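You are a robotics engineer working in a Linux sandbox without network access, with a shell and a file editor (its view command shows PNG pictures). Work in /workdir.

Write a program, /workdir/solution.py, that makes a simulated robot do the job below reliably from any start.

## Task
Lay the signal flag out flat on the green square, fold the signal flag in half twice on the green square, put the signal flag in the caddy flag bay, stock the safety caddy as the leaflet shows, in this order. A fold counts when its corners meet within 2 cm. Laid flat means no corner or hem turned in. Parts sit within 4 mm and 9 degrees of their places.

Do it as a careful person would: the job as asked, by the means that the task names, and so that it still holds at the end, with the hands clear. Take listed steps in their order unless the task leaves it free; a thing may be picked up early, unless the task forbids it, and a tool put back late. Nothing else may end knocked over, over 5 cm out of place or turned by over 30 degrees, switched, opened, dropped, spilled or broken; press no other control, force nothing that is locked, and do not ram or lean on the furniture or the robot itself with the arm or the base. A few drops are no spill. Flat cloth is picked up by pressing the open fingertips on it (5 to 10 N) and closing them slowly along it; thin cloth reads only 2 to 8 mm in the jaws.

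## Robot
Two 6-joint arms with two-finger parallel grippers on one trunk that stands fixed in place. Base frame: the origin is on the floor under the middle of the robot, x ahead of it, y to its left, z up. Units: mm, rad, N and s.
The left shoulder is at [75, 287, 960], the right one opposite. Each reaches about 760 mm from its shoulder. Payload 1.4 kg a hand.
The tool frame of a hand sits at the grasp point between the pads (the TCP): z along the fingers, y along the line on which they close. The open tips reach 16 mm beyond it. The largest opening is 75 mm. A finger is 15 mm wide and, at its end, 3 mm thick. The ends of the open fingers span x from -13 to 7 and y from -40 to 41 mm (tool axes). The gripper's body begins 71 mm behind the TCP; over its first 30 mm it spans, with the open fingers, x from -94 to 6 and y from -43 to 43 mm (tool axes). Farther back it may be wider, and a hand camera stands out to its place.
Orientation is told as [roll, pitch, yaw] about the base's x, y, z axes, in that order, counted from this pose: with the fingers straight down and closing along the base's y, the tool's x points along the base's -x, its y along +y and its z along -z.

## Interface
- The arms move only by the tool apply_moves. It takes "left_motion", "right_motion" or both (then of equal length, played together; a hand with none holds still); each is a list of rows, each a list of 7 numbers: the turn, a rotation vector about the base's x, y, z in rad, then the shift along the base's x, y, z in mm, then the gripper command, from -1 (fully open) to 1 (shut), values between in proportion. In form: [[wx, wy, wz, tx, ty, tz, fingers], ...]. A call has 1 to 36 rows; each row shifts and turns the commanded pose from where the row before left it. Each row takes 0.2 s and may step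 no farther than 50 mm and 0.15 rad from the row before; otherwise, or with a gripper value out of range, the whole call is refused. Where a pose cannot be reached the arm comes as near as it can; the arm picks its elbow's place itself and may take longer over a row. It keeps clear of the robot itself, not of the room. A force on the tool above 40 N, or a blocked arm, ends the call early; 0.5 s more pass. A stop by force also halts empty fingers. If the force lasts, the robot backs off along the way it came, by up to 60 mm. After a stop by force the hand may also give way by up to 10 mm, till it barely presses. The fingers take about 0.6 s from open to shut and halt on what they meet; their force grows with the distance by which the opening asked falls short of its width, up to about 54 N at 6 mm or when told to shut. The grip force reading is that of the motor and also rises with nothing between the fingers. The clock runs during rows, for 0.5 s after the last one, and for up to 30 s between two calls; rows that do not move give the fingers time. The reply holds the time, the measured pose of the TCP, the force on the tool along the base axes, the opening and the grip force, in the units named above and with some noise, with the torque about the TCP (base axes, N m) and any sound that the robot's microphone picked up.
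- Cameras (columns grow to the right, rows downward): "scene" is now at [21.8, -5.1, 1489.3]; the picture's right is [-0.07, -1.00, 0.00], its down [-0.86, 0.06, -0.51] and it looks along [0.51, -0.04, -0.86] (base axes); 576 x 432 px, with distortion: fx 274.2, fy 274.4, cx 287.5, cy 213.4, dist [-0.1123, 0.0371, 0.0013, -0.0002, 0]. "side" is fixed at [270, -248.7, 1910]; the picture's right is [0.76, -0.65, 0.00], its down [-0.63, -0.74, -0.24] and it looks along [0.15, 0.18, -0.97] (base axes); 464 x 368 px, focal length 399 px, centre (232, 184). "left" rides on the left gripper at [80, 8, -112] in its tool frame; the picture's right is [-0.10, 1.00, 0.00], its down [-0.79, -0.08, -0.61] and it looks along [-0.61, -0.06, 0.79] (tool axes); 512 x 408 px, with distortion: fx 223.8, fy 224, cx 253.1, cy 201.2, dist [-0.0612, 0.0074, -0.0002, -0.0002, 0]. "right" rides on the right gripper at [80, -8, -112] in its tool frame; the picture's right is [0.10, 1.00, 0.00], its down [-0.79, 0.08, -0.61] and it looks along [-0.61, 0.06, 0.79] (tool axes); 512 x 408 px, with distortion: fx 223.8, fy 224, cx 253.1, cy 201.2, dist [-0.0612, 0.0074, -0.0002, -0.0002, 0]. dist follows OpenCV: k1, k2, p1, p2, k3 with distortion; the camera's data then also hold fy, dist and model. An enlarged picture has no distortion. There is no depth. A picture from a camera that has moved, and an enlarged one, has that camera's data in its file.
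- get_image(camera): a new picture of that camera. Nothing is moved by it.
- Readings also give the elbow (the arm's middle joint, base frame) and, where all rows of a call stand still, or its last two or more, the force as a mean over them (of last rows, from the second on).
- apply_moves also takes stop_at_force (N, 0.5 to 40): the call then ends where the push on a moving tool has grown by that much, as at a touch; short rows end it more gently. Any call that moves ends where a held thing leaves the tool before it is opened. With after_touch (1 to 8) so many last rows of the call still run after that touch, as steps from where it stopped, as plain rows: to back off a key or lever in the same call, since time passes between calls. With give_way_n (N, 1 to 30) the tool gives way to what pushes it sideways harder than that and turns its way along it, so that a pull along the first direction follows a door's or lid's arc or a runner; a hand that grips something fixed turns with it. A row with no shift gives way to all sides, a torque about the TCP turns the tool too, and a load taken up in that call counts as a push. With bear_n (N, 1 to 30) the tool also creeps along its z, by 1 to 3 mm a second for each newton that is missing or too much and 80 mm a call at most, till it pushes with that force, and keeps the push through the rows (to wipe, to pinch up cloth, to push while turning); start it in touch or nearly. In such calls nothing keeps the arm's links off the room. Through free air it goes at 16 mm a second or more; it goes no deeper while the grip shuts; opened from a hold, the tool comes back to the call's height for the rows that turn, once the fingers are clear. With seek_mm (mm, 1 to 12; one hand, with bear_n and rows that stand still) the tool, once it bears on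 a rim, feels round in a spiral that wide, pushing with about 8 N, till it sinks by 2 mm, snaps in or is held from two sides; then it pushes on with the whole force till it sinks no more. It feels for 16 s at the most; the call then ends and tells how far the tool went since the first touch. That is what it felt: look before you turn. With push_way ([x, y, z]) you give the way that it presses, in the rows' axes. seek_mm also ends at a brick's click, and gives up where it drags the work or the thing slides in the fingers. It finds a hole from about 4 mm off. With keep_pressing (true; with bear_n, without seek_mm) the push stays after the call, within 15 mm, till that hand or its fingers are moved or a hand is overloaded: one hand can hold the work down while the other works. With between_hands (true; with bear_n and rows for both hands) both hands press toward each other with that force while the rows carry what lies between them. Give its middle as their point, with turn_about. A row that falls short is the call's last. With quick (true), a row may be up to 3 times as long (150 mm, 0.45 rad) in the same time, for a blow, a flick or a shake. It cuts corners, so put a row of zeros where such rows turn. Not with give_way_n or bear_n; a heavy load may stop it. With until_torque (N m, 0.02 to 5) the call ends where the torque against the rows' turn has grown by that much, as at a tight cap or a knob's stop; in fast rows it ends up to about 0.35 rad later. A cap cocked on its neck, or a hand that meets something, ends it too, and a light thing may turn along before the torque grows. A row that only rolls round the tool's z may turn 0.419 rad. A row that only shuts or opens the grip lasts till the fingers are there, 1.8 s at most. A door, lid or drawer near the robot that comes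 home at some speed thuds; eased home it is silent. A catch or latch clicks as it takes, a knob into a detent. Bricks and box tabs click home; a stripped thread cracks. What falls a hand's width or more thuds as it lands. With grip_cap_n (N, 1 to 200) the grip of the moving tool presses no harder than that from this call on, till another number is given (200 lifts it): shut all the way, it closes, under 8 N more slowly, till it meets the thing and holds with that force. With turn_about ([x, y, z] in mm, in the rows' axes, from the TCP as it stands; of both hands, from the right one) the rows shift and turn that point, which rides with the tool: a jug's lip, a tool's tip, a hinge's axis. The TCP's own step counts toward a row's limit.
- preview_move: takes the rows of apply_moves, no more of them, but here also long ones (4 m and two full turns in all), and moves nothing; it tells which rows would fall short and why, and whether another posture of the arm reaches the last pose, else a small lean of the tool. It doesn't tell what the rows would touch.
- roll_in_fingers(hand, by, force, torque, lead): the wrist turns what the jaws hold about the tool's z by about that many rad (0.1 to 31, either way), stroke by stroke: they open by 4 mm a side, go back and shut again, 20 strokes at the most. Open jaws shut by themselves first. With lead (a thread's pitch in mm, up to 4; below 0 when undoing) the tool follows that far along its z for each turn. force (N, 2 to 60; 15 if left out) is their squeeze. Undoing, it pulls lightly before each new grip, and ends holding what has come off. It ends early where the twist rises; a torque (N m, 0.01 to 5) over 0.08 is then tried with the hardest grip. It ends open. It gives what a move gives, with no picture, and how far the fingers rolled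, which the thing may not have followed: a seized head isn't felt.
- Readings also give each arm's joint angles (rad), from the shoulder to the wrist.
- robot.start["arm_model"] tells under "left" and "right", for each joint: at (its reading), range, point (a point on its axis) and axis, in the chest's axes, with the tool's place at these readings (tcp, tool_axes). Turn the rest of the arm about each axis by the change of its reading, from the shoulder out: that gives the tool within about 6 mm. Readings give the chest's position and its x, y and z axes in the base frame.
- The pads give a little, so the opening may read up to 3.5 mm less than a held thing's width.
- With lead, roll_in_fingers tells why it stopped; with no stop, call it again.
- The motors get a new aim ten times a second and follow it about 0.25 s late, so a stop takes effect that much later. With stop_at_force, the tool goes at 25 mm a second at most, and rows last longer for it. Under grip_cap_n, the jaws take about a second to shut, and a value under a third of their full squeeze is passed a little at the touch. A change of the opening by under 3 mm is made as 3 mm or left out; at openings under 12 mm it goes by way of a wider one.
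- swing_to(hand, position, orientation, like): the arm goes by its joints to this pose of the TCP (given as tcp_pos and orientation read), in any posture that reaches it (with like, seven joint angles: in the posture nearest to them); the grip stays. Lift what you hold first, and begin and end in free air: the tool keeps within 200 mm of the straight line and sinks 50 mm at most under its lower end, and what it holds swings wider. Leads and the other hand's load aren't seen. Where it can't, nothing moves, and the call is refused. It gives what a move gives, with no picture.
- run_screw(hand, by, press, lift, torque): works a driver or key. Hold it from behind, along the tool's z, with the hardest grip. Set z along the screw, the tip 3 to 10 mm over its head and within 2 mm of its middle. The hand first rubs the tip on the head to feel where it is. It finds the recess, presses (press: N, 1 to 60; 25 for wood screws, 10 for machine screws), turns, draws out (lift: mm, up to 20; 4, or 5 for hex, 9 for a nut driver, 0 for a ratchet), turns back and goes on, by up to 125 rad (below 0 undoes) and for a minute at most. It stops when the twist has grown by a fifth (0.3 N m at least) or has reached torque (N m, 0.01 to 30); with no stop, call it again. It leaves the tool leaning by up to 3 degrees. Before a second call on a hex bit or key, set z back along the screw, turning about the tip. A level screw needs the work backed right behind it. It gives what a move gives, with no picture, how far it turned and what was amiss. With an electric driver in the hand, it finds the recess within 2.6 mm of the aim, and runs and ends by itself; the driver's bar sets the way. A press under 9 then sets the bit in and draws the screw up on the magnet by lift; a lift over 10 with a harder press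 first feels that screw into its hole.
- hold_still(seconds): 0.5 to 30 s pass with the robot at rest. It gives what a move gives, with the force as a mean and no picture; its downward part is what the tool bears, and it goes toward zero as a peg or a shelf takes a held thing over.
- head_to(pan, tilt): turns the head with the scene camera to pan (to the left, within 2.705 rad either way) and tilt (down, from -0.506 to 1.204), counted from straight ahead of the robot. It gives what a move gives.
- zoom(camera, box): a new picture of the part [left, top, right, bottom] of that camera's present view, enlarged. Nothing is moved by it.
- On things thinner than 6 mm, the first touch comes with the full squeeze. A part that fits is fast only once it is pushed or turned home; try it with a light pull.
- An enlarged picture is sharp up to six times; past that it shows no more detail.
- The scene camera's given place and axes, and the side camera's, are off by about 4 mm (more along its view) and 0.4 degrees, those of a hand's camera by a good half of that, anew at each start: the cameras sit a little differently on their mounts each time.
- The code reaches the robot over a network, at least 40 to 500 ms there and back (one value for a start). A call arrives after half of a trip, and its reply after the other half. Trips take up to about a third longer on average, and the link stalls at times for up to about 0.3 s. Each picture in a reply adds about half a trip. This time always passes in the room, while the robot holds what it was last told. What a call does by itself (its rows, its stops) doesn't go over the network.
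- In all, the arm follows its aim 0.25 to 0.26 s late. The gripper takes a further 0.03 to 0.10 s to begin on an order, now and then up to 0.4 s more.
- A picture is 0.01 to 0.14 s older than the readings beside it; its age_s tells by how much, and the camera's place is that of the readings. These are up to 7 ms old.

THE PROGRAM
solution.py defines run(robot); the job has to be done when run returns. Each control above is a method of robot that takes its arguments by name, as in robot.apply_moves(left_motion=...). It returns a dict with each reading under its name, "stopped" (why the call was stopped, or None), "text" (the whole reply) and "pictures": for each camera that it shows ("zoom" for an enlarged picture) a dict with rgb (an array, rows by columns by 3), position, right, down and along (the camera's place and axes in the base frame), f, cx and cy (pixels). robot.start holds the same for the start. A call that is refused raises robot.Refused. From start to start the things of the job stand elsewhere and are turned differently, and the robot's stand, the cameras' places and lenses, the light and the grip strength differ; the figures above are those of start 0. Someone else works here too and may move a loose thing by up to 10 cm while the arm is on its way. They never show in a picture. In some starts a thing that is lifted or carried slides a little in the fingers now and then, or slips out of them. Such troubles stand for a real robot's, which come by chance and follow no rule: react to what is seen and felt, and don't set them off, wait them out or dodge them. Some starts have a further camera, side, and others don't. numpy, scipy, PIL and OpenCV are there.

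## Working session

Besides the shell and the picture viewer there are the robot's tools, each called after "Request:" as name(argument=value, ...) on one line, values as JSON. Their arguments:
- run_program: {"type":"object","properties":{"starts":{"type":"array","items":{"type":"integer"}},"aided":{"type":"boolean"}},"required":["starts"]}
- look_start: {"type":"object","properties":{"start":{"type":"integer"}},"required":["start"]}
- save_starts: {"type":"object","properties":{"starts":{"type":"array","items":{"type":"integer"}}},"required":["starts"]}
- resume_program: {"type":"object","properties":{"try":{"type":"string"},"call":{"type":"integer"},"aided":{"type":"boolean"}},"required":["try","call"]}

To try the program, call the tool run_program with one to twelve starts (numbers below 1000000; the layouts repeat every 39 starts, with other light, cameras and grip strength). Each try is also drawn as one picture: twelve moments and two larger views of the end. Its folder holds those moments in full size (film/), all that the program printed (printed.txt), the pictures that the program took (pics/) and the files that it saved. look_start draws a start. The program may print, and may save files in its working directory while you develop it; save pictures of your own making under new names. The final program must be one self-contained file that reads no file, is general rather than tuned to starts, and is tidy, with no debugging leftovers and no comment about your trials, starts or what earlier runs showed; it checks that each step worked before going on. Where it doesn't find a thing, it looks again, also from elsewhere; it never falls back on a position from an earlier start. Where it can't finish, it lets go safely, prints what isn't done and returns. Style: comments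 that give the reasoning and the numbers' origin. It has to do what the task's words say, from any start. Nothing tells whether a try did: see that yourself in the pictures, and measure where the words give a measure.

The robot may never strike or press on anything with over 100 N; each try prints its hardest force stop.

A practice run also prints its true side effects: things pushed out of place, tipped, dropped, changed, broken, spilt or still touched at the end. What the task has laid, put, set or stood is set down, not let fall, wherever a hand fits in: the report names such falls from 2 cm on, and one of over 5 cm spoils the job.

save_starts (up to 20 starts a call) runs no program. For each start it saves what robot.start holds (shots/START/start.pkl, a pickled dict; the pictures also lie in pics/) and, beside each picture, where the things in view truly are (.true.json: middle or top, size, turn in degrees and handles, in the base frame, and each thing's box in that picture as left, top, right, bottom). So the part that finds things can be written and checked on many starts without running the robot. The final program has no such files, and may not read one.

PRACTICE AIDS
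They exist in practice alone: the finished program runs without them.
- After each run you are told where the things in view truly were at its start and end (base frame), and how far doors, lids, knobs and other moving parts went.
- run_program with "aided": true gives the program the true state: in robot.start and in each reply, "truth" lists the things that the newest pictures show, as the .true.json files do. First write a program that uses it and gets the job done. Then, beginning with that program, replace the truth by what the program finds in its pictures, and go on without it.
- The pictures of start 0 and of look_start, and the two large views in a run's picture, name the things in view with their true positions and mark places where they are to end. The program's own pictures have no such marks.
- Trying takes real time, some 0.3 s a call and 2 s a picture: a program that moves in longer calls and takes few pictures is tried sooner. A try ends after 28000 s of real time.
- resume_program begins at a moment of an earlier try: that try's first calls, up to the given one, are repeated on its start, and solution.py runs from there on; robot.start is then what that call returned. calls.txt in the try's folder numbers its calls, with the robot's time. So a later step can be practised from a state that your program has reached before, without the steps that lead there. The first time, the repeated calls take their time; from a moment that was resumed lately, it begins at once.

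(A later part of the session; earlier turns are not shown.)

```bash
cd /workdir; ls; wc -l src/*.py dev/devhead.py dev/e103.py; cat dev/e103.py; cat dev/devhead.py
```

```text
__pycache__
dev
pics
runs
shots
solution.py
src
start0
tools
v
   40 src/00_head.py
  280 src/10_geometry.py
  317 src/20_arm.py
  170 src/30_bench.py
  120 src/40_flag.py
  335 src/50_cloth.py
  112 dev/devhead.py
    8 dev/e103.py
 1382 total
def run(robot):
    n=start_number(robot); b=start_up(robot); LOG('start',n); mark(b,'ready')
    V['strokes']=[lambda f,k:[(30,13,0),(70,11,0),(40,10,0)] if k<2 else [(-50,2,0),(20,2,0),(90,2,0)],
                  lambda f,k:[(90,3,0),(20,3,0),(-50,3,0)],
                  lambda f,k:[(50,12,70),(0,10,70),(70,8,70)] if k<1 else [(-20,3,70),(70,3,70),(30,3,70)],
                  lambda f,k:[(20,6,0),(90,6,0),(50,6,0)] if k<1 else [(-40,3,0),(30,3,0),(100,3,0)]][n%4]
    V['drop']=(0,70)[n//4%2]; V['bias']=(5,7,9)[n%3]; V['bite']=(28,36)[n%2]
    cloth_all(b)
import pickle, time, os
np.set_printoptions(precision=2,suppress=True,linewidth=190)
T0=time.time()
_log=open('log.txt','w')
class Counted:
    def __init__(s,robot,n=0): s.r=robot; s.n=n; s.start=robot.start; s.Refused=robot.Refused; s.last=None; s.truth={}; s.trace=open('trace.txt','w'); global ROBOT; ROBOT=s
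    def __getattr__(s,k):
        f=getattr(s.r,k)
        def call(**a):
            s.n+=1; r=f(**a); s.last=r
            for t in r.get('truth',[]) or []: s.truth[t['name']]=t
            if 'clock' in r:
                for h in ('left','right'):
                    if h+'_motion' in a or a.get('hand')==h: print(s.n,r['clock'],h,len(a.get(h+'_motion',[])),{x:y for x,y in a.items() if 'motion' not in x},r[h+'_tcp_pos'],r[h+'_orientation'],r[h+'_wrist_force'],r[h+'_ft_torque'],r[h+'_finger_gap'],r[h+'_grip_force'],r['stopped'],[l for l in r['text'].split('\n') if 'sound' in l or 'hear' in l or 'short' in l],file=s.trace,flush=True)
            return r
        return call
ROBOT=None
def LOG(*a): print('%4.0f #%d'%(time.time()-T0,ROBOT.n if ROBOT else 0),*[round(float(x),2) if isinstance(x,(float,np.floating)) else x for x in a],file=_log,flush=True)
def _flat(o):
    if isinstance(o,(list,tuple)): return type(o)(_flat(x) for x in o)
    if isinstance(o,dict): return {k:_flat(v) for k,v in o.items()}
    if isinstance(o,Counted): return {'__robot__':1}
    if type(o).__name__ in globals() and hasattr(o,'__dict__'): return {'__cls__':type(o).__name__,'d':_flat(vars(o))}
    return o
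def _unflat(o):
    if isinstance(o,(list,tuple)): return type(o)(_unflat(x) for x in o)
    if isinstance(o,dict):
        if '__robot__' in o: return ROBOT
        if '__cls__' in o:
            x=object.__new__(globals()[o['__cls__']]); vars(x).update(_unflat(o['d'])); return x
        return {k:_unflat(v) for k,v in o.items()}
    return o
def mark(b,tag=''):
    pickle.dump(_flat(b),open('state_%d.pkl'%ROBOT.n,'wb')); LOG('MARK',tag)
def restore(robot,run,n):
    Counted(robot,n); return _unflat(pickle.load(open('/workdir/runs/%s/state_%d.pkl'%(run,n),'rb')))
def snap(b,pts,tag):
    v=b.close_up(pts); cv2.imwrite('s%03d_%s.png'%(ROBOT.n,tag),v.rgb[:,:,::-1]); t=ROBOT.truth.get('signal flag')
    if t: LOG('snap',tag,str(t['own_corners']).replace('.0','').replace(' ',''),t['top_z'],t['lies_open'])
    return v
def snap_sq(b,tag): return snap(b,np.vstack([at_height(placed(b.square,box_corners(SQUARE,40)),h) for h in (0,120)]),tag)
def snap_at(b,p,tag,r=70): return snap(b,np.array(p)+r*np.array([[1,1,0],[-1,-1,0],[1,-1,0],[-1,1,0]]),tag)
def snap_hand(b,arm,tag):
    v=b.enlarge(arm.side,arm.lens.at(*arm.camera_pose(*arm.pose)),arm.pose[0]+np.array([[-45,-75,-10],[-45,75,-10],[30,0,20]])@(arm.pose[1]@FINGERS_DOWN).T); cv2.imwrite('s%03d_%s.png'%(ROBOT.n,tag),v.rgb[:,:,::-1])
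def snap_side(b,p,tag,r=120):
    v=b.enlarge('side',View(ROBOT.r.get_image(camera='side')['pictures']['side']),np.array(p)+r*np.array([[1,1,0],[-1,-1,0],[1,-1,0],[-1,1,0]])); ROBOT.n+=1; cv2.imwrite('s%03d_%s.png'%(ROBOT.n,tag),v.rgb[:,:,::-1])
def world(b,p):
    "true base-frame point -> the program's frame"
    t=ROBOT.truth['green square']['top']
    return placed(b.square,np.array(p,float)[...,:2]-t[:2])
def start_up(robot):
    b=Bench(Counted(robot)); L,R=b.left,b.right
    b.park(L); b.park(R); b.survey()
    G=lambda x,y:placed(b.square,(x,y))
    b.calibrate(L,[(G(-60,-100),230,0),(G(30,-220),200,0),(G(-150,-200),150,.6),(G(-150,130),160,-.7),(G(60,-150),130,-.3),(G(-40,-330),150,0),(G(-100,0),220,0)])
    b.park(L); C=lambda x,y:placed(b.caddy,(x,y))
    b.calibrate(R,[(C(-60,-60),260,0),(C(40,-100),220,.6),(C(-100,0),160,-.6),(C(60,30),170,0),(C(-60,200),170,0),(C(-140,120),150,.5),(C(20,0),130,0)])
    b.park(R)
    return b
import json,glob
def start_number(robot):
    t={x['name']:x for x in robot.start.get('truth',[])}
    if 'signal flag' not in t: return 0
    c=np.array(t['signal flag']['own_corners'])
    def d(s):
        j=json.load(open('/workdir/shots/%d/pics/000_scene.true.json'%s)); j=j if isinstance(j,list) else j['things']
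        return length(np.array([x for x in j if x['name']=='signal flag'][0]['own_corners'])-c)
    return min(range(39),key=d)
V={}
def _keep(view,tag):
    cv2.imwrite('s%03d_%s.png'%(ROBOT.n,tag),view.rgb[:,:,::-1]); d={k:x for k,x in vars(view).items() if k not in ('rgb','classes','smooth')}
    pickle.dump((d,dict(ROBOT.truth)),open('s%03d_%s.pkl'%(ROBOT.n,tag),'wb'))
def _tc(b):
    t=ROBOT.truth.get('signal flag')
    if not t or 'green square' not in ROBOT.truth: return None,None
    c=np.array(t['own_corners'],float); c[:,:2]=world(b,c); return c,t
def _gaps(c): return {n:int(round(length(c[i]-c[j]))) for n,i,j in (('AD',0,3),('BC',1,2),('AB',0,1),('DC',3,2),('AC',0,2),('BD',1,3))}
def _show(c,t): return ' '.join('%d,%d,%d'%(*p[:2],p[2]-740) for p in np.round(c))+' top %d open %.2f'%(t['top_z']-740,t['lies_open'])
def DEV_spread(b,view,f):
    _keep(view,'spread'); c,t=_tc(b); e=''
    if t:
        u=unit(c[3,:2]-c[0,:2]); e=(f.pose-np.r_[(c[0,:2]+c[3,:2])/2+HOIST*np.array([u[1],-u[0]]),heading(u)])*[1,1,57.3]; e='err %s | %s'%(np.round(e,1),_show(c,t))
    LOG('SPREAD',np.round(f.pose*[1,1,57.3]),'reach',[int(f.reach(x)) for x in (-130,-50,20,90,130)],'flat' if f.flat else '',e)
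def DEV_folded(b,view,f):
    _keep(view,'folded'); c,t=_tc(b)
    LOG('FOLDED',*((np.round(f.pose*[1,1,57.3]),np.round(f.size)) if f.seen else ()),*((_show(c,t),_gaps(c)) if t else ()))
def DEV_truth(b,tag):
    if not ROBOT.truth: return
    v=b.close_up(at_height(placed(b.square,[[-260,-230],[-260,420],[260,420],[260,-230]]),0)); _keep(v,tag.split()[0]); c,t=_tc(b)
    u=unit(c[3,:2]-c[0,:2]); w=np.array([u[1],-u[0]]); LOG('  ',tag,_show(c,t),'Bw %d Cw %d'%((c[1,:2]-c[0,:2])@w,(c[2,:2]-c[0,:2])@w))
def DEV_mark(o,tag): mark(o.bench,tag)
def DEV_strokes(f,k): return V['strokes'](f,k)
def DEV_drop_opening(): return V['drop']
def DEV_bias(): return V['bias']
def DEV_bite(): return V['bite']
def start_up(robot):
    b=Bench(Counted(robot)); L,R=b.left,b.right
    b.park(L); b.park(R); b.survey()
    G=lambda x,y:placed(b.square,(x,y))
    b.calibrate(L,[(G(30,-220),200,0),(G(-40,-330),150,0),(G(60,-150),130,-.3),(G(-60,-100),230,0),(G(-110,-200),150,.6),(G(-110,130),160,-.7),(G(-100,0),220,0),(G(-60,300),170,-1.2),(G(0,250),150,.9)])
    b.park(L); C=lambda x,y:placed(b.caddy,(x,y))
    b.calibrate(R,[(C(-60,-60),260,0),(C(40,-100),220,.6),(C(-100,0),170,-.6),(C(60,30),170,0),(C(-60,200),170,0),(C(-120,120),150,.5),(C(20,0),130,0)])
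    b.park(R)
    return b
def cloth_all(b,stage=0):
    w=FlagWork(b)
    try:
        if stage<1: flag=w.lay_flat(); mark(b,'flat')
        if stage<2: w.fold_lengthwise(flag if stage<1 else w.look()); strip=w.look_folded(); mark(b,'one')
        if stage<3: w.fold_across(strip if stage<2 else w.look_folded()); packet=w.look_folded(); mark(b,'two')
        w.stow(packet if stage<3 else w.look_folded()); b.park(b.right); b.overview(); v=b.close_up(at_height(placed(b.caddy,box_corners(CADDY,20)),20)); _keep(v,'bay'); c,t=_tc(b); LOG('BAY',_show(c,t),_gaps(c)); mark(b,'stowed')
    except Failed as e: LOG('FAILED',e)
```

```bash
cd /workdir; cat src/50_cloth.py
```

```text
# ---------------------------------------------------------------------------
# Handling the flag
# ---------------------------------------------------------------------------
NEAREST_TIP = 260.0      # nearer than this, a spun hand's camera meets the robot's own deck
HOLDS_CLOTH = 0.7        # empty jaws read 0.0; two layers about 1.8
STILL = np.zeros(3)


def pressing(force):
    return {"bear_n": force, "push_way": [0, 0, -1]}


def lower(hands, opening, heights):
    """Bring fingertips over their spots, {arm: (xy, axes)}, and down by stages. Each stage
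    steers out what the joints' friction left of the one before."""
    for arm, (xy, R) in hands.items():
        arm.travel(tcp_for(at_height(xy, 60), R), R, opening)
    follow({arm: [(tcp_for(at_height(xy, heights[0] + 10), R), R)] for arm, (xy, R) in hands.items()},
           step=25, rest=2)
    for height in heights:
        ease({arm: at_height(xy, height) - arm.tip for arm, (xy, _) in hands.items()}, 3)


def press(hands, opening, force):
    lower(hands, opening, (10, -2))
    ease(dict.fromkeys(hands, STILL), 3, **pressing(force))
    LOG("down", *[x for a, (xy, R) in hands.items() for x in (a.tip - at_height(xy, 0), a.force)])


def unload(arms):
    """Rise off the bench. Pressing has moved the command, so it is taken up anew in free air."""
    ease(dict.fromkeys(arms, 22 * UP), 5)
    for arm in arms:
        arm.resume_from_reading()


def pinch(hands, opening, force):
    """Gather the cloth between pressing fingertips into a ridge, grip it and lift it a little.
    The ridge stands up in the last 19 mm; shutting these at once keeps it from slipping out."""
    for harder in (0, 2, 4):
        press(hands, opening, force + harder)
        ease(dict.fromkeys(hands, STILL), round((opening - 19) / 4), opening=19, rest=2,
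             **pressing(force + harder))
        ease(dict.fromkeys(hands, STILL), 1, opening=0, rest=0)
        unload(hands)
        LOG("pinched", *[a.gap for a in hands])
        hands = {arm: spot for arm, spot in hands.items() if arm.gap < HOLDS_CLOTH}
        if not hands:
            return
    raise Failed("the flag could not be pinched up")


def carry(ways, step=8.0):
    """Take held cloth along {arm: [(fingertip place, axes), ...]} and check that it came along."""
    follow({arm: [arm.leaned(tcp_for(tip, R), R, slack=0.08) for tip, R in way] for arm, way in ways.items()},
           step=step)
    LOG("carried", *[x for a in ways for x in (a.tip, a.gap)])
    return all(arm.gap >= HOLDS_CLOTH for arm in ways)


class Tow:
    """The flag dragged from one pose to another, on an arc, by one pressing fingertip.

    The bench's friction acts as at a radius r round the middle of the cloth's weight. On an arc of
    radius R it has no moment about a point r * r / R outside the middle, so the cloth does not
    twist under a fingertip there. A lead along the way keeps it trailing straight."""

    def __init__(self, flag, start, goal, lead=50.0):
        self.flag, self.start, self.angle = flag, start, wrap(goal[2] - start[2])
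        self.chord = placed(goal, flag.middle) - placed(start, flag.middle)
        way = heading(self.chord) - self.angle / 2 - start[2]
        offset = flag.radius ** 2 * 2 * math.sin(self.angle / 2) / max(length(self.chord), 1.0)
        self.contact = flag.middle + lead * toward(way) - offset * toward(way + math.pi / 2)
        self.run = 8 * length(self.tip(0.125) - self.tip(0))

    def pose(self, share):
        yaw, turns = self.start[2] + share * self.angle, self.angle / (2 * math.pi)
        run = share * length(self.chord) * np.sinc(share * turns) / np.sinc(turns)
        middle = (placed(self.start, self.flag.middle)
                  + run * toward(heading(self.chord) + (share - 1) * self.angle / 2))
        return np.r_[middle - placed(np.array([0, 0, yaw]), self.flag.middle), yaw]

    def tip(self, share):
        return placed(self.pose(share), self.contact)


class FlagWork:
    """Flattens, folds and stows the flag. The left hand works alone unless said otherwise."""

    def __init__(self, bench):
        self.bench, self.left, self.right = bench, bench.left, bench.right

    def on_square(self, x, y, yaw=0.0):
        return np.r_[placed(self.bench.square, (x, y)), self.bench.square[2] + yaw]

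    def views(self):
        """Wide pictures of the flag's side of the bench, each from another turn of the head."""
        self.bench.park(self.left)
        self.bench.park(self.right)
        for pan, tilt in ((0.25, 1.0), (-0.1, 1.0), (0.6, 0.9)):
            self.bench.face(pan, tilt)
            yield self.bench.overview()

    def look(self):
        for wide in self.views():
            rough = spot_flag(wide, self.on_square(-260, -340)[:2], self.on_square(480, 620)[:2])
            if rough is not None:
                view = self.bench.close_up(at_height(placed(rough, box_corners(FLAG, 30)), 0))
                flag = Spread(view, rough)
                DEV_spread(self.bench, view, flag)
                if flag.seen:
                    return flag
        raise Failed("the flag was not found")

    def look_folded(self):
        corners = placed(self.bench.square, box_corners(SQUARE, 8))
        for _ in self.views():
            view = self.bench.close_up(at_height(corners, 0))
            folded = Folded(view, corners.min(0), corners.max(0))
            DEV_folded(self.bench, view, folded)
            if folded.seen:
                return folded
        raise Failed("the folded flag was not found")

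    # ----- towing -----------------------------------------------------------
    def trespass(self, tow):
        """By how many mm in all a tow breaks its bounds: the fingertip on the cloth, clear of the
        flap's roll and in easy reach; the cloth on the bench, clear of caddy and leaflet."""
        flag, (x, y) = tow.flag, tow.contact
        excess = [abs(x) - 125, y - HOIST + 30, HOIST - y - flag.reach(np.clip(x, -130, 130)) + 45]
        hull = box_corners(FLAG)
        hull[2:, 1] = HOIST - flag.reach(-130), HOIST - flag.reach(130)
        for share in (0.25, 0.5, 0.75):
            x, y = local(self.bench.square, placed(tow.pose(share), hull)).T
            excess += [BENCH_FRONT - 10 - x.min(), x.max() - 340, -222 - y.min(), y.max() - BENCH_LEFT]
        for share in (0, 0.5, 1):
            tip = tow.tip(share)
            excess += [NEAREST_TIP - tip[0], length(tip - ARM_BASE["left"][:2]) - 570]
        return np.maximum(excess, 0).sum()

    def next_tow(self, flag, goals):
        """The shortest tow to one of the goals, or else the first of two by way of another pose."""
        def cost(*tows):
            return sum(100 + tow.run + 20 * self.trespass(tow) for tow in tows)

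        direct = min((Tow(flag, flag.pose, goal) for goal in goals), key=cost)
        if self.trespass(direct) == 0:
            return direct
        goal, ticks = direct.pose(1), np.r_[-180:181:45.0, -20, 20]
        stops = [np.r_[(flag.pose[:2] + goal[:2]) / 2 + (x, y), flag.pose[2] + share * direct.angle]
                 for x in ticks for y in ticks for share in (0, 0.5, 1)]
        plans = [(direct,)] + [(Tow(flag, flag.pose, stop), Tow(flag, stop, goal)) for stop in stops]
        return min(plans, key=lambda tows: cost(*tows))[0]

    def glide(self, tips, axes, force):
        """Slide the pressing left fingertips through places; 3.5 mm a row lets the push keep up."""
        arm, z = self.left, (self.left.aimed[0] + self.left.aimed[1] @ TIP_IN_TOOL)[2]
        poses = [arm.leaned(tcp_for(np.r_[xy, z], R), R, slack=0.14) for xy, R in zip(tips, axes)]
        arm.play([arm.calibration.reading(*pose) for pose in poses], **pressing(force))
        LOG("glided", arm.tip - np.r_[tips[-1], TABLE], arm.force)

    def tow(self, tow):
        arm = self.left
        shares = np.linspace(0, 1, math.ceil(max(tow.run / 3.5, abs(tow.angle) / 0.05)) + 1)
        tips = [tow.tip(share) for share in shares]
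        yaw = np.mean([arm.azimuth(tip) for tip in tips]) - tow.angle / 2
        axes = [tool_axes(yaw + share * tow.angle) for share in shares]
        LOG("tow", tow.contact, tips[0], tips[-1], tow.pose(1) * [1, 1, 57.3], self.trespass(tow))
        first = arm.leaned(tcp_for(at_height(tips[0], 0), axes[0]), axes[0], slack=0.14)[1]
        press({arm: (tips[0], first)}, 0, 3)
        self.glide(tips[1:], axes[1:], 3)
        unload([arm])

    def bring(self, flag, goals, within_mm, within_degrees):
        """Tow the flag until it lies at one of the goals."""
        for _ in range(6):
            if any(length(goal[:2] - flag.pose[:2]) < within_mm
                   and abs(wrap(goal[2] - flag.pose[2])) < math.radians(within_degrees) for goal in goals):
                return flag
            self.tow(self.next_tow(flag, goals))
            flag = self.look()
        raise Failed("the flag could not be drawn into place")

    # ----- laying it flat ---------------------------------------------------
    def stroke(self, flag, x, height, opening=0):
        """Brush over the flap's roll toward the fly without pressing. The roll follows the
        fingertip a little way, which draws the flap back."""
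        arm, fold = self.left, HOIST - flag.reach(x)
        start, end = placed(flag.pose, [(x, fold + 55), (x, fold - 70)])
        R = arm.level_axes([start, end], heading(end - start) + (math.pi / 2 if opening else 0))
        lower({arm: (placed(flag.pose, (x, fold + 75)), R)}, opening, (height + 6,))
        for share in (0, 0.3, 0.65, 1):
            arm.shift(at_height(start + share * (end - start), height) - arm.tip, step=6)
        arm.shift(50 * UP, step=25)
        DEV_truth(self.bench, "stroke %d %d" % (x, height))

    def narrow_flap(self, flag):
        """With the fly toward the robot, stroke the flap back to a strip along the fly."""
        x = max(20.0, 470 - self.bench.square[0])      # leaves room for the strokes
        goals = [self.on_square(x + dx, y, -math.pi / 2) for dx in (0, 30, 60) for y in range(40, 321, 20)]
        history = []
        for round_ in range(8):
            flag = self.bring(flag, goals, 40, 12)
            history.append(np.mean([flag.reach(x) for x in range(-130, 131, 20)]))
            stuck = len(history) > 2 and history[-1] < history[-3] + 4
            if flag.shortfall < 85 or (stuck and flag.shortfall < 105):
                break
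            for x, height, opening in DEV_strokes(flag, round_):
                self.stroke(flag, x, height, opening)
            flag = self.look()
        return flag

    def drop_flap(self, flag, farther):
        """Push the strip over the bench's front edge, where it falls open, and draw the flag back.
        The fingertips stay down meanwhile, so that the flag cannot slide off."""
        arm = self.left
        depth, y = flag.shortfall, local(self.bench.square, flag.pose[:2])[1]
        # The strip falls once the fold stands out by 10 mm more than the strip is deep.
        overhang = depth + 10 + farther
        ready = self.on_square(BENCH_FRONT + HOIST - depth - 30, y, -math.pi / 2)
        tow = Tow(flag, flag.pose, ready, lead=25)
        if abs(tow.contact[0]) > 100:
            flag = self.bring(flag, [ready + (90, 0, 0)], 25, 4)
            tow = Tow(flag, flag.pose, ready, lead=25)
        self.tow(tow)
        flag = self.look()
        DEV_mark(self, "edge")
        # 120 mm from the hoist, the fingertips lead the flag on its way back.
        start, back = placed(flag.pose, (0, HOIST - 120)), toward(self.bench.square[2])
        fold = local(self.bench.square, placed(flag.pose, (0, depth - HOIST)))[0]
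        push = fold - BENCH_FRONT + overhang
        opening = DEV_drop_opening()
        R = arm.level_axes([start], self.bench.square[2] + math.pi / 2)
        press({arm: (start, R)}, opening, 4)
        for a, b in ((0, -push), (-push, depth + overhang + 45 - push)):
            runs = np.linspace(a, b, math.ceil(abs(b - a) / 3.5) + 1)[1:]
            self.glide([start + run * back for run in runs], [R] * len(runs), 4)
            ease({arm: STILL}, 4, **pressing(4))
            DEV_truth(self.bench, "slid")
        unload([arm])

    def lay_flat(self):
        flag = self.look()
        for farther in (0, 15, 30, 30):
            if not flag.flat:
                flag = self.narrow_flap(flag)
                DEV_mark(self, "strip")
                self.drop_flap(flag, farther)
                flag = self.look()
                DEV_mark(self, "dropped")
            if flag.flat:
                # A little near and to the right, where both hands reach it best.
                flag = self.bring(flag, [self.on_square(-8, -5)], 11, 3)
            if flag.flat:
                return flag
        raise Failed("the flag would not lie flat")

    # ----- folding ----------------------------------------------------------
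    def fold_lengthwise(self, flag):
        """Both hands pinch the long middle line at its ends and lift it, so that the halves hang
        side by side. Drawn toward the robot as they sink, these lie down one on the other."""
        yaw, fly = flag.pose[2], HOIST - flag.reach(0) + 18
        spots = {self.left: placed(flag.pose, (0, HOIST - 18)),
                 self.right: placed(flag.pose, (np.mean(flag.sides(fly)), fly))}
        hands = {arm: (xy, arm.level_axes([xy], yaw)) for arm, xy in spots.items()}
        LOG("spots", *spots.values())
        pinch(hands, 56, 7)
        DEV_truth(self.bench, "pinched")
        # Forward, height, and how far the fingers lean (share of 32 degrees) to lay the crease over.
        way = np.array([(0, 80, 0), (40, 135, 0.3), (90, 140, 0.7), (30, 112, 1), (-15, 80, 1),
                        (-55, 45, 1), (-90, 10, 1)])
        way[1:, 0] += max(0, 325 - min(xy[0] for xy in spots.values()) + 90) * np.minimum(way[1:, 2] / 0.7, 1)
        axis = np.r_[toward(yaw - math.pi / 2), 0] * math.radians(32)
        held = carry({arm: [(at_height(xy + forward * toward(yaw), height), turn(lean * axis) @ R)
                            for forward, height, lean in way] for arm, (xy, R) in hands.items()})
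        ease(dict.fromkeys(hands, STILL), 4, opening=30)
        ease(dict.fromkeys(hands, np.r_[-20 * toward(yaw), 60]), 6)
        return held

    def fold_across(self, strip):
        """The strip is lifted by its middle and laid down doubled in the same way."""
        arm, yaw = self.left, strip.pose[2]
        y = strip.span(1, 0, width=100).mean() + DEV_bias()
        near, far = strip.span(0, y, width=60)
        R = tool_axes(yaw)
        # Only beside the crease does a pinch raise both layers. The ridge runs right across and
        # stays standing, so it can be taken again in its middle, from where the strip hangs square.
        start, middle = placed(strip.pose, [(near + 15, y), ((near + far) / 2 - 3, y)])
        LOG("spots", start, middle)
        pinch({arm: (start, R)}, 72, 6)
        carry({arm: [(at_height(start, 32), R)]})
        ease({arm: STILL}, 6, opening=72)
        DEV_truth(self.bench, "ridge")
        arm.go(tcp_for(at_height(middle, 32), R), R, step=8)
        arm.shift(at_height(middle, 8) - arm.tip, step=6, rest=1)
        ease({arm: STILL}, 8, opening=19, rest=0)
        ease({arm: STILL}, 1, opening=0, rest=0)
        DEV_truth(self.bench, "regrip")
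        # A long shallow drag draws the under half out straight. It ends where the right hand
        # can reach the fold, with room for a finger between fold and caddy.
        x, square = max(-95, 300 - self.bench.square[0]), tool_axes(self.bench.square[2])
        held = carry({arm: [(at_height(middle, 180), R)]}, step=10)
        DEV_truth(self.bench, "hang")
        carry({arm: [(at_height(self.on_square(x, y), 190), square) for y in (100, 200)]}, step=20)
        way = [(160, 160), (100, 140), (20, 115), (-60, 80), (-110, 50), (-140, 20)]
        held &= carry({arm: [(at_height(self.on_square(x, y), height), square) for y, height in way]}, step=10)
        ease({arm: STILL}, 4, opening=30)
        ease({arm: np.array([0, -10, 70])}, 6)
        return held

    def stow(self, packet):
        """The right hand takes all four layers at the last fold: one finger pins them while the
        other sweeps the fold up against it. The packet then trails over the wall into the bay."""
        arm, opening, bite = self.right, 56, DEV_bite()
        x = packet.span(0, 0, width=100).mean()
        left = toward(packet.pose[2] + math.pi / 2)
        pin = placed(packet.pose, (x, packet.span(1, x)[0] + bite))
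        spot = pin - left * (opening / 2 + 1.5)
        R = arm.level_axes([spot, pin], heading(left))
        lower({arm: (spot, R)}, opening, (25, 12, 0))
        ease({arm: STILL}, 3, **pressing(6))
        ease({arm: np.r_[left * (opening - 19) / 2, 0]}, 10, opening=19, rest=2, **pressing(6))
        ease({arm: np.r_[left * 7, 0]}, 1, opening=0, rest=0)
        unload([arm])
        DEV_truth(self.bench, "nose")
        # Along the bay's middle line, from its left wall: y and height.
        way = [(150, 58), (112, 62), (40, 55), (-20, 40), (-60, 20)]
        caddy, upright = self.bench.caddy, tool_axes(self.bench.caddy[2])
        held = carry({arm: [(at_height(pin - 10 * left, 45), R)]
                      + [(at_height(placed(caddy, (BAY_MIDDLE[0], y)), height), upright) for y, height in way]})
        ease({arm: STILL}, 4, opening=22)
        ease({arm: 70 * UP}, 7)
        return held
```

```bash
cd /workdir; cat src/00_head.py src/10_geometry.py
```

```text
"""Flatten and fold the signal flag, stow it, and stock the safety caddy."""
import copy
import math

import cv2
import numpy as np
from scipy import ndimage
from scipy.optimize import least_squares
from scipy.spatial.transform import Rotation

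# ---------------------------------------------------------------------------
# The things of the job. Lengths are in mm and were measured in enlarged
# pictures. Where the things stand is always found anew.
# ---------------------------------------------------------------------------
TABLE = 740.0                    # height of the bench top
SQUARE = (360.0, 440.0)          # green square: depth, width
BENCH_FRONT, BENCH_LEFT = -190.0, 570.0   # the bench's edges, from the middle of the square
FLAG = (305.0, 381.0)            # along the hoist, and from hoist to fly
BAND = 22.0                      # width of the white band at the hoist
# The caddy's own x points from the flag bay to the foam, its y to the left.
CADDY = (320.0, 234.0)
RIM, FOAM, FLOOR = 40.0, 34.0, 4.0   # heights over the bench
BAY_MIDDLE, BAY = (-63.0, 0.0), (184.0, 224.0)
HOLES = {                        # x, y, radius; who goes where is the leaflet's "from above"
    "signal horn": (122.2, 80.0, 24.5),
    "flashlight": (122.2, 18.0, 18.5),
    "spare plug tube": (122.2, -36.1, 14.5),
    "shear pin tube": (122.2, -86.1, 12.5),
    "large bung": (63.2, 83.0, 21.5),
    "medium bung": (63.2, 24.0, 16.5),
    "small bung": (63.2, -26.1, 11.5),
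    "patch tub": (63.2, -82.1, 20.0),
}
UP = np.array([0.0, 0.0, 1.0])


class Failed(Exception):
    """A step did not work and cannot be mended."""


# ---------------------------------------------------------------------------
# Geometry and cameras
# ---------------------------------------------------------------------------
def turn(vector):
    """Rotation matrix of a rotation vector."""
    return cv2.Rodrigues(np.asarray(vector, float))[0]


def turn_of(matrix):
    """Rotation vector of a rotation matrix."""
    return Rotation.from_matrix(matrix).as_rotvec()


def unit(v):
    v = np.asarray(v, float)
    return v / (np.linalg.norm(v, axis=-1, keepdims=True) + 1e-12)


def length(v):
    return float(np.linalg.norm(v))


def wrap(angle, period=2 * math.pi):
    return (angle + period / 2) % period - period / 2


def heading(v):
    return math.atan2(v[1], v[0])


def toward(angle):
    return np.array([math.cos(angle), math.sin(angle)])


def at_height(xy, height):
    """The 3D point(s) at this height over the bench."""
    xy = np.asarray(xy, float)[..., :2]
    return np.concatenate([xy, np.full(xy.shape[:-1] + (1,), TABLE + height)], -1)


def placed(pose, xy):
    """Where points of a thing lie whose pose on the bench is (x, y, yaw)."""
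    c, s = math.cos(pose[2]), math.sin(pose[2])
    return np.asarray(xy, float) @ np.array([[c, s], [-s, c]]) + pose[:2]


def local(pose, xy):
    """The inverse of placed()."""
    c, s = math.cos(pose[2]), math.sin(pose[2])
    return (np.asarray(xy, float)[..., :2] - pose[:2]) @ np.array([[c, -s], [s, c]])


def box_corners(size, margin=0.0):
    """Corners of a rectangle, anticlockwise from the far left one."""
    return np.array([[1, 1], [-1, 1], [-1, -1], [1, -1]]) * (np.array(size) / 2 + margin)


WOOD, ORANGE, GREEN, DARK, RED, YELLOW, PALE, BLUE = range(1, 9)


def colour_classes(rgb):
    """Class of each pixel. Hue (degrees) keeps the things apart in any light:
    red 1-8, orange 17-23, wood 30-41, yellow 44-56, green 84-146, blue about 218."""
    smooth = cv2.GaussianBlur(rgb, (0, 0), 0.9).astype(np.float32) / 255
    hue, sat, val = cv2.split(cv2.cvtColor(smooth, cv2.COLOR_RGB2HSV))
    hue = np.where(hue > 330, hue - 360, hue)
    classes = np.zeros(hue.shape, np.uint8)
    classes[(sat < 0.32) & (val < 0.42)] = DARK
    classes[val < 0.13] = DARK
    classes[(sat < 0.3) & (val >= 0.42)] = PALE
    lit = val > 0.18
    classes[lit & (hue > 26) & (hue < 46) & (sat >= 0.32) & (sat < 0.7)] = WOOD
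    classes[lit & (hue > 12) & (hue <= 26) & (sat > 0.55)] = ORANGE
    classes[lit & (hue <= 12) & (sat > 0.5)] = RED
    classes[lit & (hue > 36) & (hue < 64) & (sat > np.interp(hue, [40, 46], [0.7, 0.52]))] = YELLOW
    classes[(val > 0.22) & (hue > 68) & (hue < 175) & (sat > 0.12) & (classes != PALE)] = GREEN
    classes[(hue > 68) & (hue < 175) & (sat > 0.12) & (val >= 0.42) & (val < 0.78)] = GREEN
    classes[lit & (hue > 200) & (hue < 245) & (sat > 0.35)] = BLUE
    return classes


def sample(image, uv, smooth=True):
    """Values of an image at pixel positions of any shape; 0 outside it."""
    flat = np.clip(uv, -1e4, 1e4).reshape(-1, 2).astype(np.float32)
    count = len(flat)
    flat = np.vstack([flat, np.zeros((-count % 256 + 256, 2), np.float32)])  # remap wants a 2D block
    out = cv2.remap(image, flat.reshape(-1, 256, 2), None,
                    cv2.INTER_LINEAR if smooth else cv2.INTER_NEAREST)
    return out.reshape(len(flat), -1)[:count].reshape(uv.shape[:-1] + image.shape[2:])


class View:
    """A picture with its camera: place p and axes R (columns right, down, along)."""

    def __init__(self, picture):
        self.rgb = np.ascontiguousarray(picture["rgb"])
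        self.p = np.array(picture["position"], float)
        axes = np.array([picture["right"], picture["down"], picture["along"]], float).T
        self.R = Rotation.from_matrix(axes).as_matrix()
        self.f = np.array([picture["f"], picture.get("fy", picture["f"])], float)
        self.centre = np.array([picture["cx"], picture["cy"]], float)
        self.dist = np.array(picture.get("dist", np.zeros(5)), float)
        self.size = np.array(self.rgb.shape[1::-1])
        self.classes = colour_classes(self.rgb)
        self.smooth = cv2.GaussianBlur(self.rgb.astype(np.float32), (0, 0), 0.7)

    def at(self, p, R):
        """The same picture, taken to be from another pose."""
        view = copy.copy(self)
        view.p, view.R = p, R
        return view

    def nudged(self, step):
        """The same picture, its camera turned by step[:3] and shifted by step[3:6]."""
        return self.at(self.p + step[3:6], turn(step[:3]) @ self.R)

    def project(self, points):
        q = (np.asarray(points, float) - self.p) @ self.R
        # Points far off the axis are kept out there: the lens model folds them back.
        depth = np.maximum(q[..., 2], 0.5 * np.hypot(q[..., 0], q[..., 1]) + 1e-6)
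        x, y = q[..., 0] / depth, q[..., 1] / depth
        k1, k2, p1, p2, k3 = self.dist
        r = x * x + y * y
        bent = np.stack([x * k + 2 * p1 * x * y + p2 * (r + 2 * x * x),
                         y * k + p1 * (r + 2 * y * y) + 2 * p2 * x * y], -1)
        return bent * self.f + self.centre

    def inside(self, uv, border=0):
        return np.all((uv >= border) & (uv <= self.size - 1 - border), -1)

    def hide(self, polygon):
        """Take a polygon (pixels) out of all measurements."""
        cv2.fillPoly(self.classes, [np.round(np.clip(polygon, -1e4, 1e4)).astype(np.int32)], 0)


class Plan:
    """A picture redrawn as a map of the level plane at some height; rows run along x."""

    def __init__(self, view, low, high, height, step):
        self.low, self.step = np.array(low, float), step
        self.xy = np.stack(np.meshgrid(np.arange(low[0], high[0], step),
                                       np.arange(low[1], high[1], step), indexing="ij"), -1)
        uv = view.project(at_height(self.xy, height))
        self.rgb = sample(view.smooth, uv)
        self.classes = sample(view.classes, uv, smooth=False)

    def mask(self, *classes):
        return np.isin(self.classes, classes)

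    def best_match(self, layers, yaws, reach):
        """The pose (x, y, yaw) and score at which a pattern fits best.
        Each layer is a mask with a function that weighs the pattern's own points."""
        ticks = np.arange(-round(reach / self.step), round(reach / self.step) + 1) * self.step
        grid = np.stack(np.meshgrid(ticks, ticks, indexing="ij"), -1)
        best = (None, -np.inf)
        for yaw in yaws:
            own = local(np.array([0, 0, yaw]), grid)
            score = sum(cv2.filter2D(mask.astype(np.float32), -1, weigh(own).astype(np.float32),
                                     borderType=cv2.BORDER_CONSTANT) for mask, weigh in layers)
            cell = np.unravel_index(score.argmax(), score.shape)
            if score[cell] * self.step ** 2 > best[1]:
                best = (np.array([*self.xy[cell], yaw]), score[cell] * self.step ** 2)
        return best


def within(own, size, margin=0.0, middle=(0.0, 0.0)):
    """Which points lie in a rectangle."""
    return np.all(np.abs(own - middle) <= np.array(size) / 2 + margin, -1)


# ---------------------------------------------------------------------------
# Fitting outlines to pictures
# ---------------------------------------------------------------------------
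class Outline:
    """Points on edges. Each has the edge's direction, the way out of the thing, and
    the colour classes to be met inside and outside (as bit sets)."""

    def __init__(self, points, along, out, inner, outer):
        self.points = np.asarray(points, float)
        self.along, self.out = (np.broadcast_to(v, self.points.shape) for v in (along, out))
        self.inner, self.outer = (
            np.full(len(points), sum(1 << c for c in classes)) for classes in (inner, outer))

    def __add__(self, other):
        both = copy.copy(self)
        for name, value in vars(self).items():
            setattr(both, name, np.concatenate([value, getattr(other, name)]))
        return both

    def __radd__(self, zero):
        return self


def straight_edge(a, b, inner, outer, count=56):
    """A level edge from a to b with the thing on its left."""
    share = (np.arange(1, count) / count)[:, None]
    along = unit(b - a)
    return Outline(a + share * (b - a), along, np.cross(along, UP), inner, outer)


def square_outline(pose):
    corners = at_height(placed(pose, box_corners(SQUARE)), 0)
    return sum(straight_edge(corners[i - 1], corners[i], [GREEN], [WOOD]) for i in range(4))


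def caddy_outline(pose, eye):
    """The rims of the holes, and the caddy's outline as it shows from the eye."""
    angles = np.arange(32) * math.pi / 16
    out = np.c_[np.cos(angles), np.sin(angles), 0 * angles]
    edges = [Outline(at_height(placed(pose, hole[:2]), FOAM) + hole[2] * out, np.cross(UP, out),
                     out, [DARK, ORANGE], [DARK]) for hole in HOLES.values()]
    corners = placed(pose, box_corners(CADDY))
    for i in range(4):
        a, b = corners[i - 1], corners[i]
        # A wall that faces the eye ends at its foot, any other at its rim.
        faces_eye = np.dot([b[1] - a[1], a[0] - b[0]], eye[:2] - a) > 0
        height = 0 if faces_eye else RIM
        edges.append(straight_edge(at_height(a, height), at_height(b, height), [ORANGE], [WOOD, GREEN]))
    return sum(edges)


def find_edges(view, outline, reach):
    """Look up to reach pixels across each outline point for the edge that it stands for.
    Gives which were found, where (pixels), and the edges' outward normals."""
    uv = view.project(outline.points)
    along = unit(view.project(outline.points + 0.5 * outline.along) - uv)
    normal = np.c_[along[:, 1], -along[:, 0]]
    outward = view.project(outline.points + 0.5 * outline.out) - uv
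    normal *= np.where((normal * outward).sum(1) < 0, -1, 1)[:, None]
    offsets = np.arange(-reach - 4, reach + 4.01, 0.5)
    probes = uv[:, None] + normal[:, None] * offsets[:, None]
    profile = sum(sample(view.smooth, probes + k * along[:, None]) for k in (-1.5, 0, 1.5)) / 3
    slope = 2 * np.linalg.norm(ndimage.gaussian_filter1d(profile, 1.5, axis=1, order=1), axis=2)
    bits = 1 << sample(view.classes, probes, smooth=False).astype(int)
    # The colours are read 3 px (6 probes) to either side, clear of the blur.
    right_colours = ((np.roll(bits, 6, 1) & outline.inner[:, None] > 0)
                     & (np.roll(bits, -6, 1) & outline.outer[:, None] > 0))
    peak = (slope > np.roll(slope, 1, 1)) & (slope >= np.roll(slope, -1, 1)) & (slope > 3.5)
    # Grain makes slopes of up to about 3 levels a pixel; from 12 on an edge is beyond doubt.
    merit = np.where(peak & right_colours & (np.abs(offsets) <= reach),
                     np.minimum(slope, 12) * np.exp(-(offsets / reach) ** 2), 0)
    best = np.clip(merit.argmax(1), 1, len(offsets) - 2)
    a, b, c = (slope[np.arange(len(uv)), best + k] for k in (-1, 0, 1))
    offset = offsets[best] + np.clip(0.25 * (a - c) / np.minimum(a - 2 * b + c, -1e-6), -0.5, 0.5)
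    spot = uv + normal * offset[:, None]
    return (merit.max(1) > 0) & view.inside(spot, 4), spot, normal


class Fit:
    """Fits numbers x so that outlines meet the edges in their pictures.
    scene(x) gives a list of (view, outline); spread tells how far from start x may be."""

    PIXEL_NOISE = 0.6   # three times the scatter, as neighbouring points err alike

    def __init__(self, scene, start, spread, reaches=(12, 8, 5, 3, 2)):
        start, spread = np.array(start, float), np.array(spread, float)
        self.x = start
        for reach in reaches:
            edges = [find_edges(view, outline, reach) for view, outline in scene(self.x)]

            def misses(x):
                return np.concatenate([
                    ((view.project(outline.points[found]) - spot[found]) * normal[found]).sum(1)
                    for (view, outline), (found, spot, normal) in zip(scene(x), edges)])

            for _ in range(3):   # Gauss-Newton; Cauchy weights shut out false edges
                self.miss = misses(self.x)
                slopes = np.array([(misses(self.x + step) - self.miss) * 1e3
                                   for step in np.diag(spread) * 1e-3]).reshape(len(start), -1).T
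                weight = 1 / (1 + (self.miss / (0.25 * reach)) ** 2) / self.PIXEL_NOISE ** 2
                firmness = slopes.T @ (slopes * weight[:, None])
                pull = slopes.T @ (weight * self.miss) + (self.x - start) / spread
                self.x = self.x - spread * np.linalg.solve(firmness + np.eye(len(start)), pull)
        self.information = firmness / np.outer(spread, spread)
        self.doubt = spread * np.sqrt(np.diag(np.linalg.inv(firmness + np.eye(len(start)))))
        self.found = np.concatenate([found for found, _, _ in edges])
        self.agreeing = int((np.abs(self.miss) < 1.0).sum())
```

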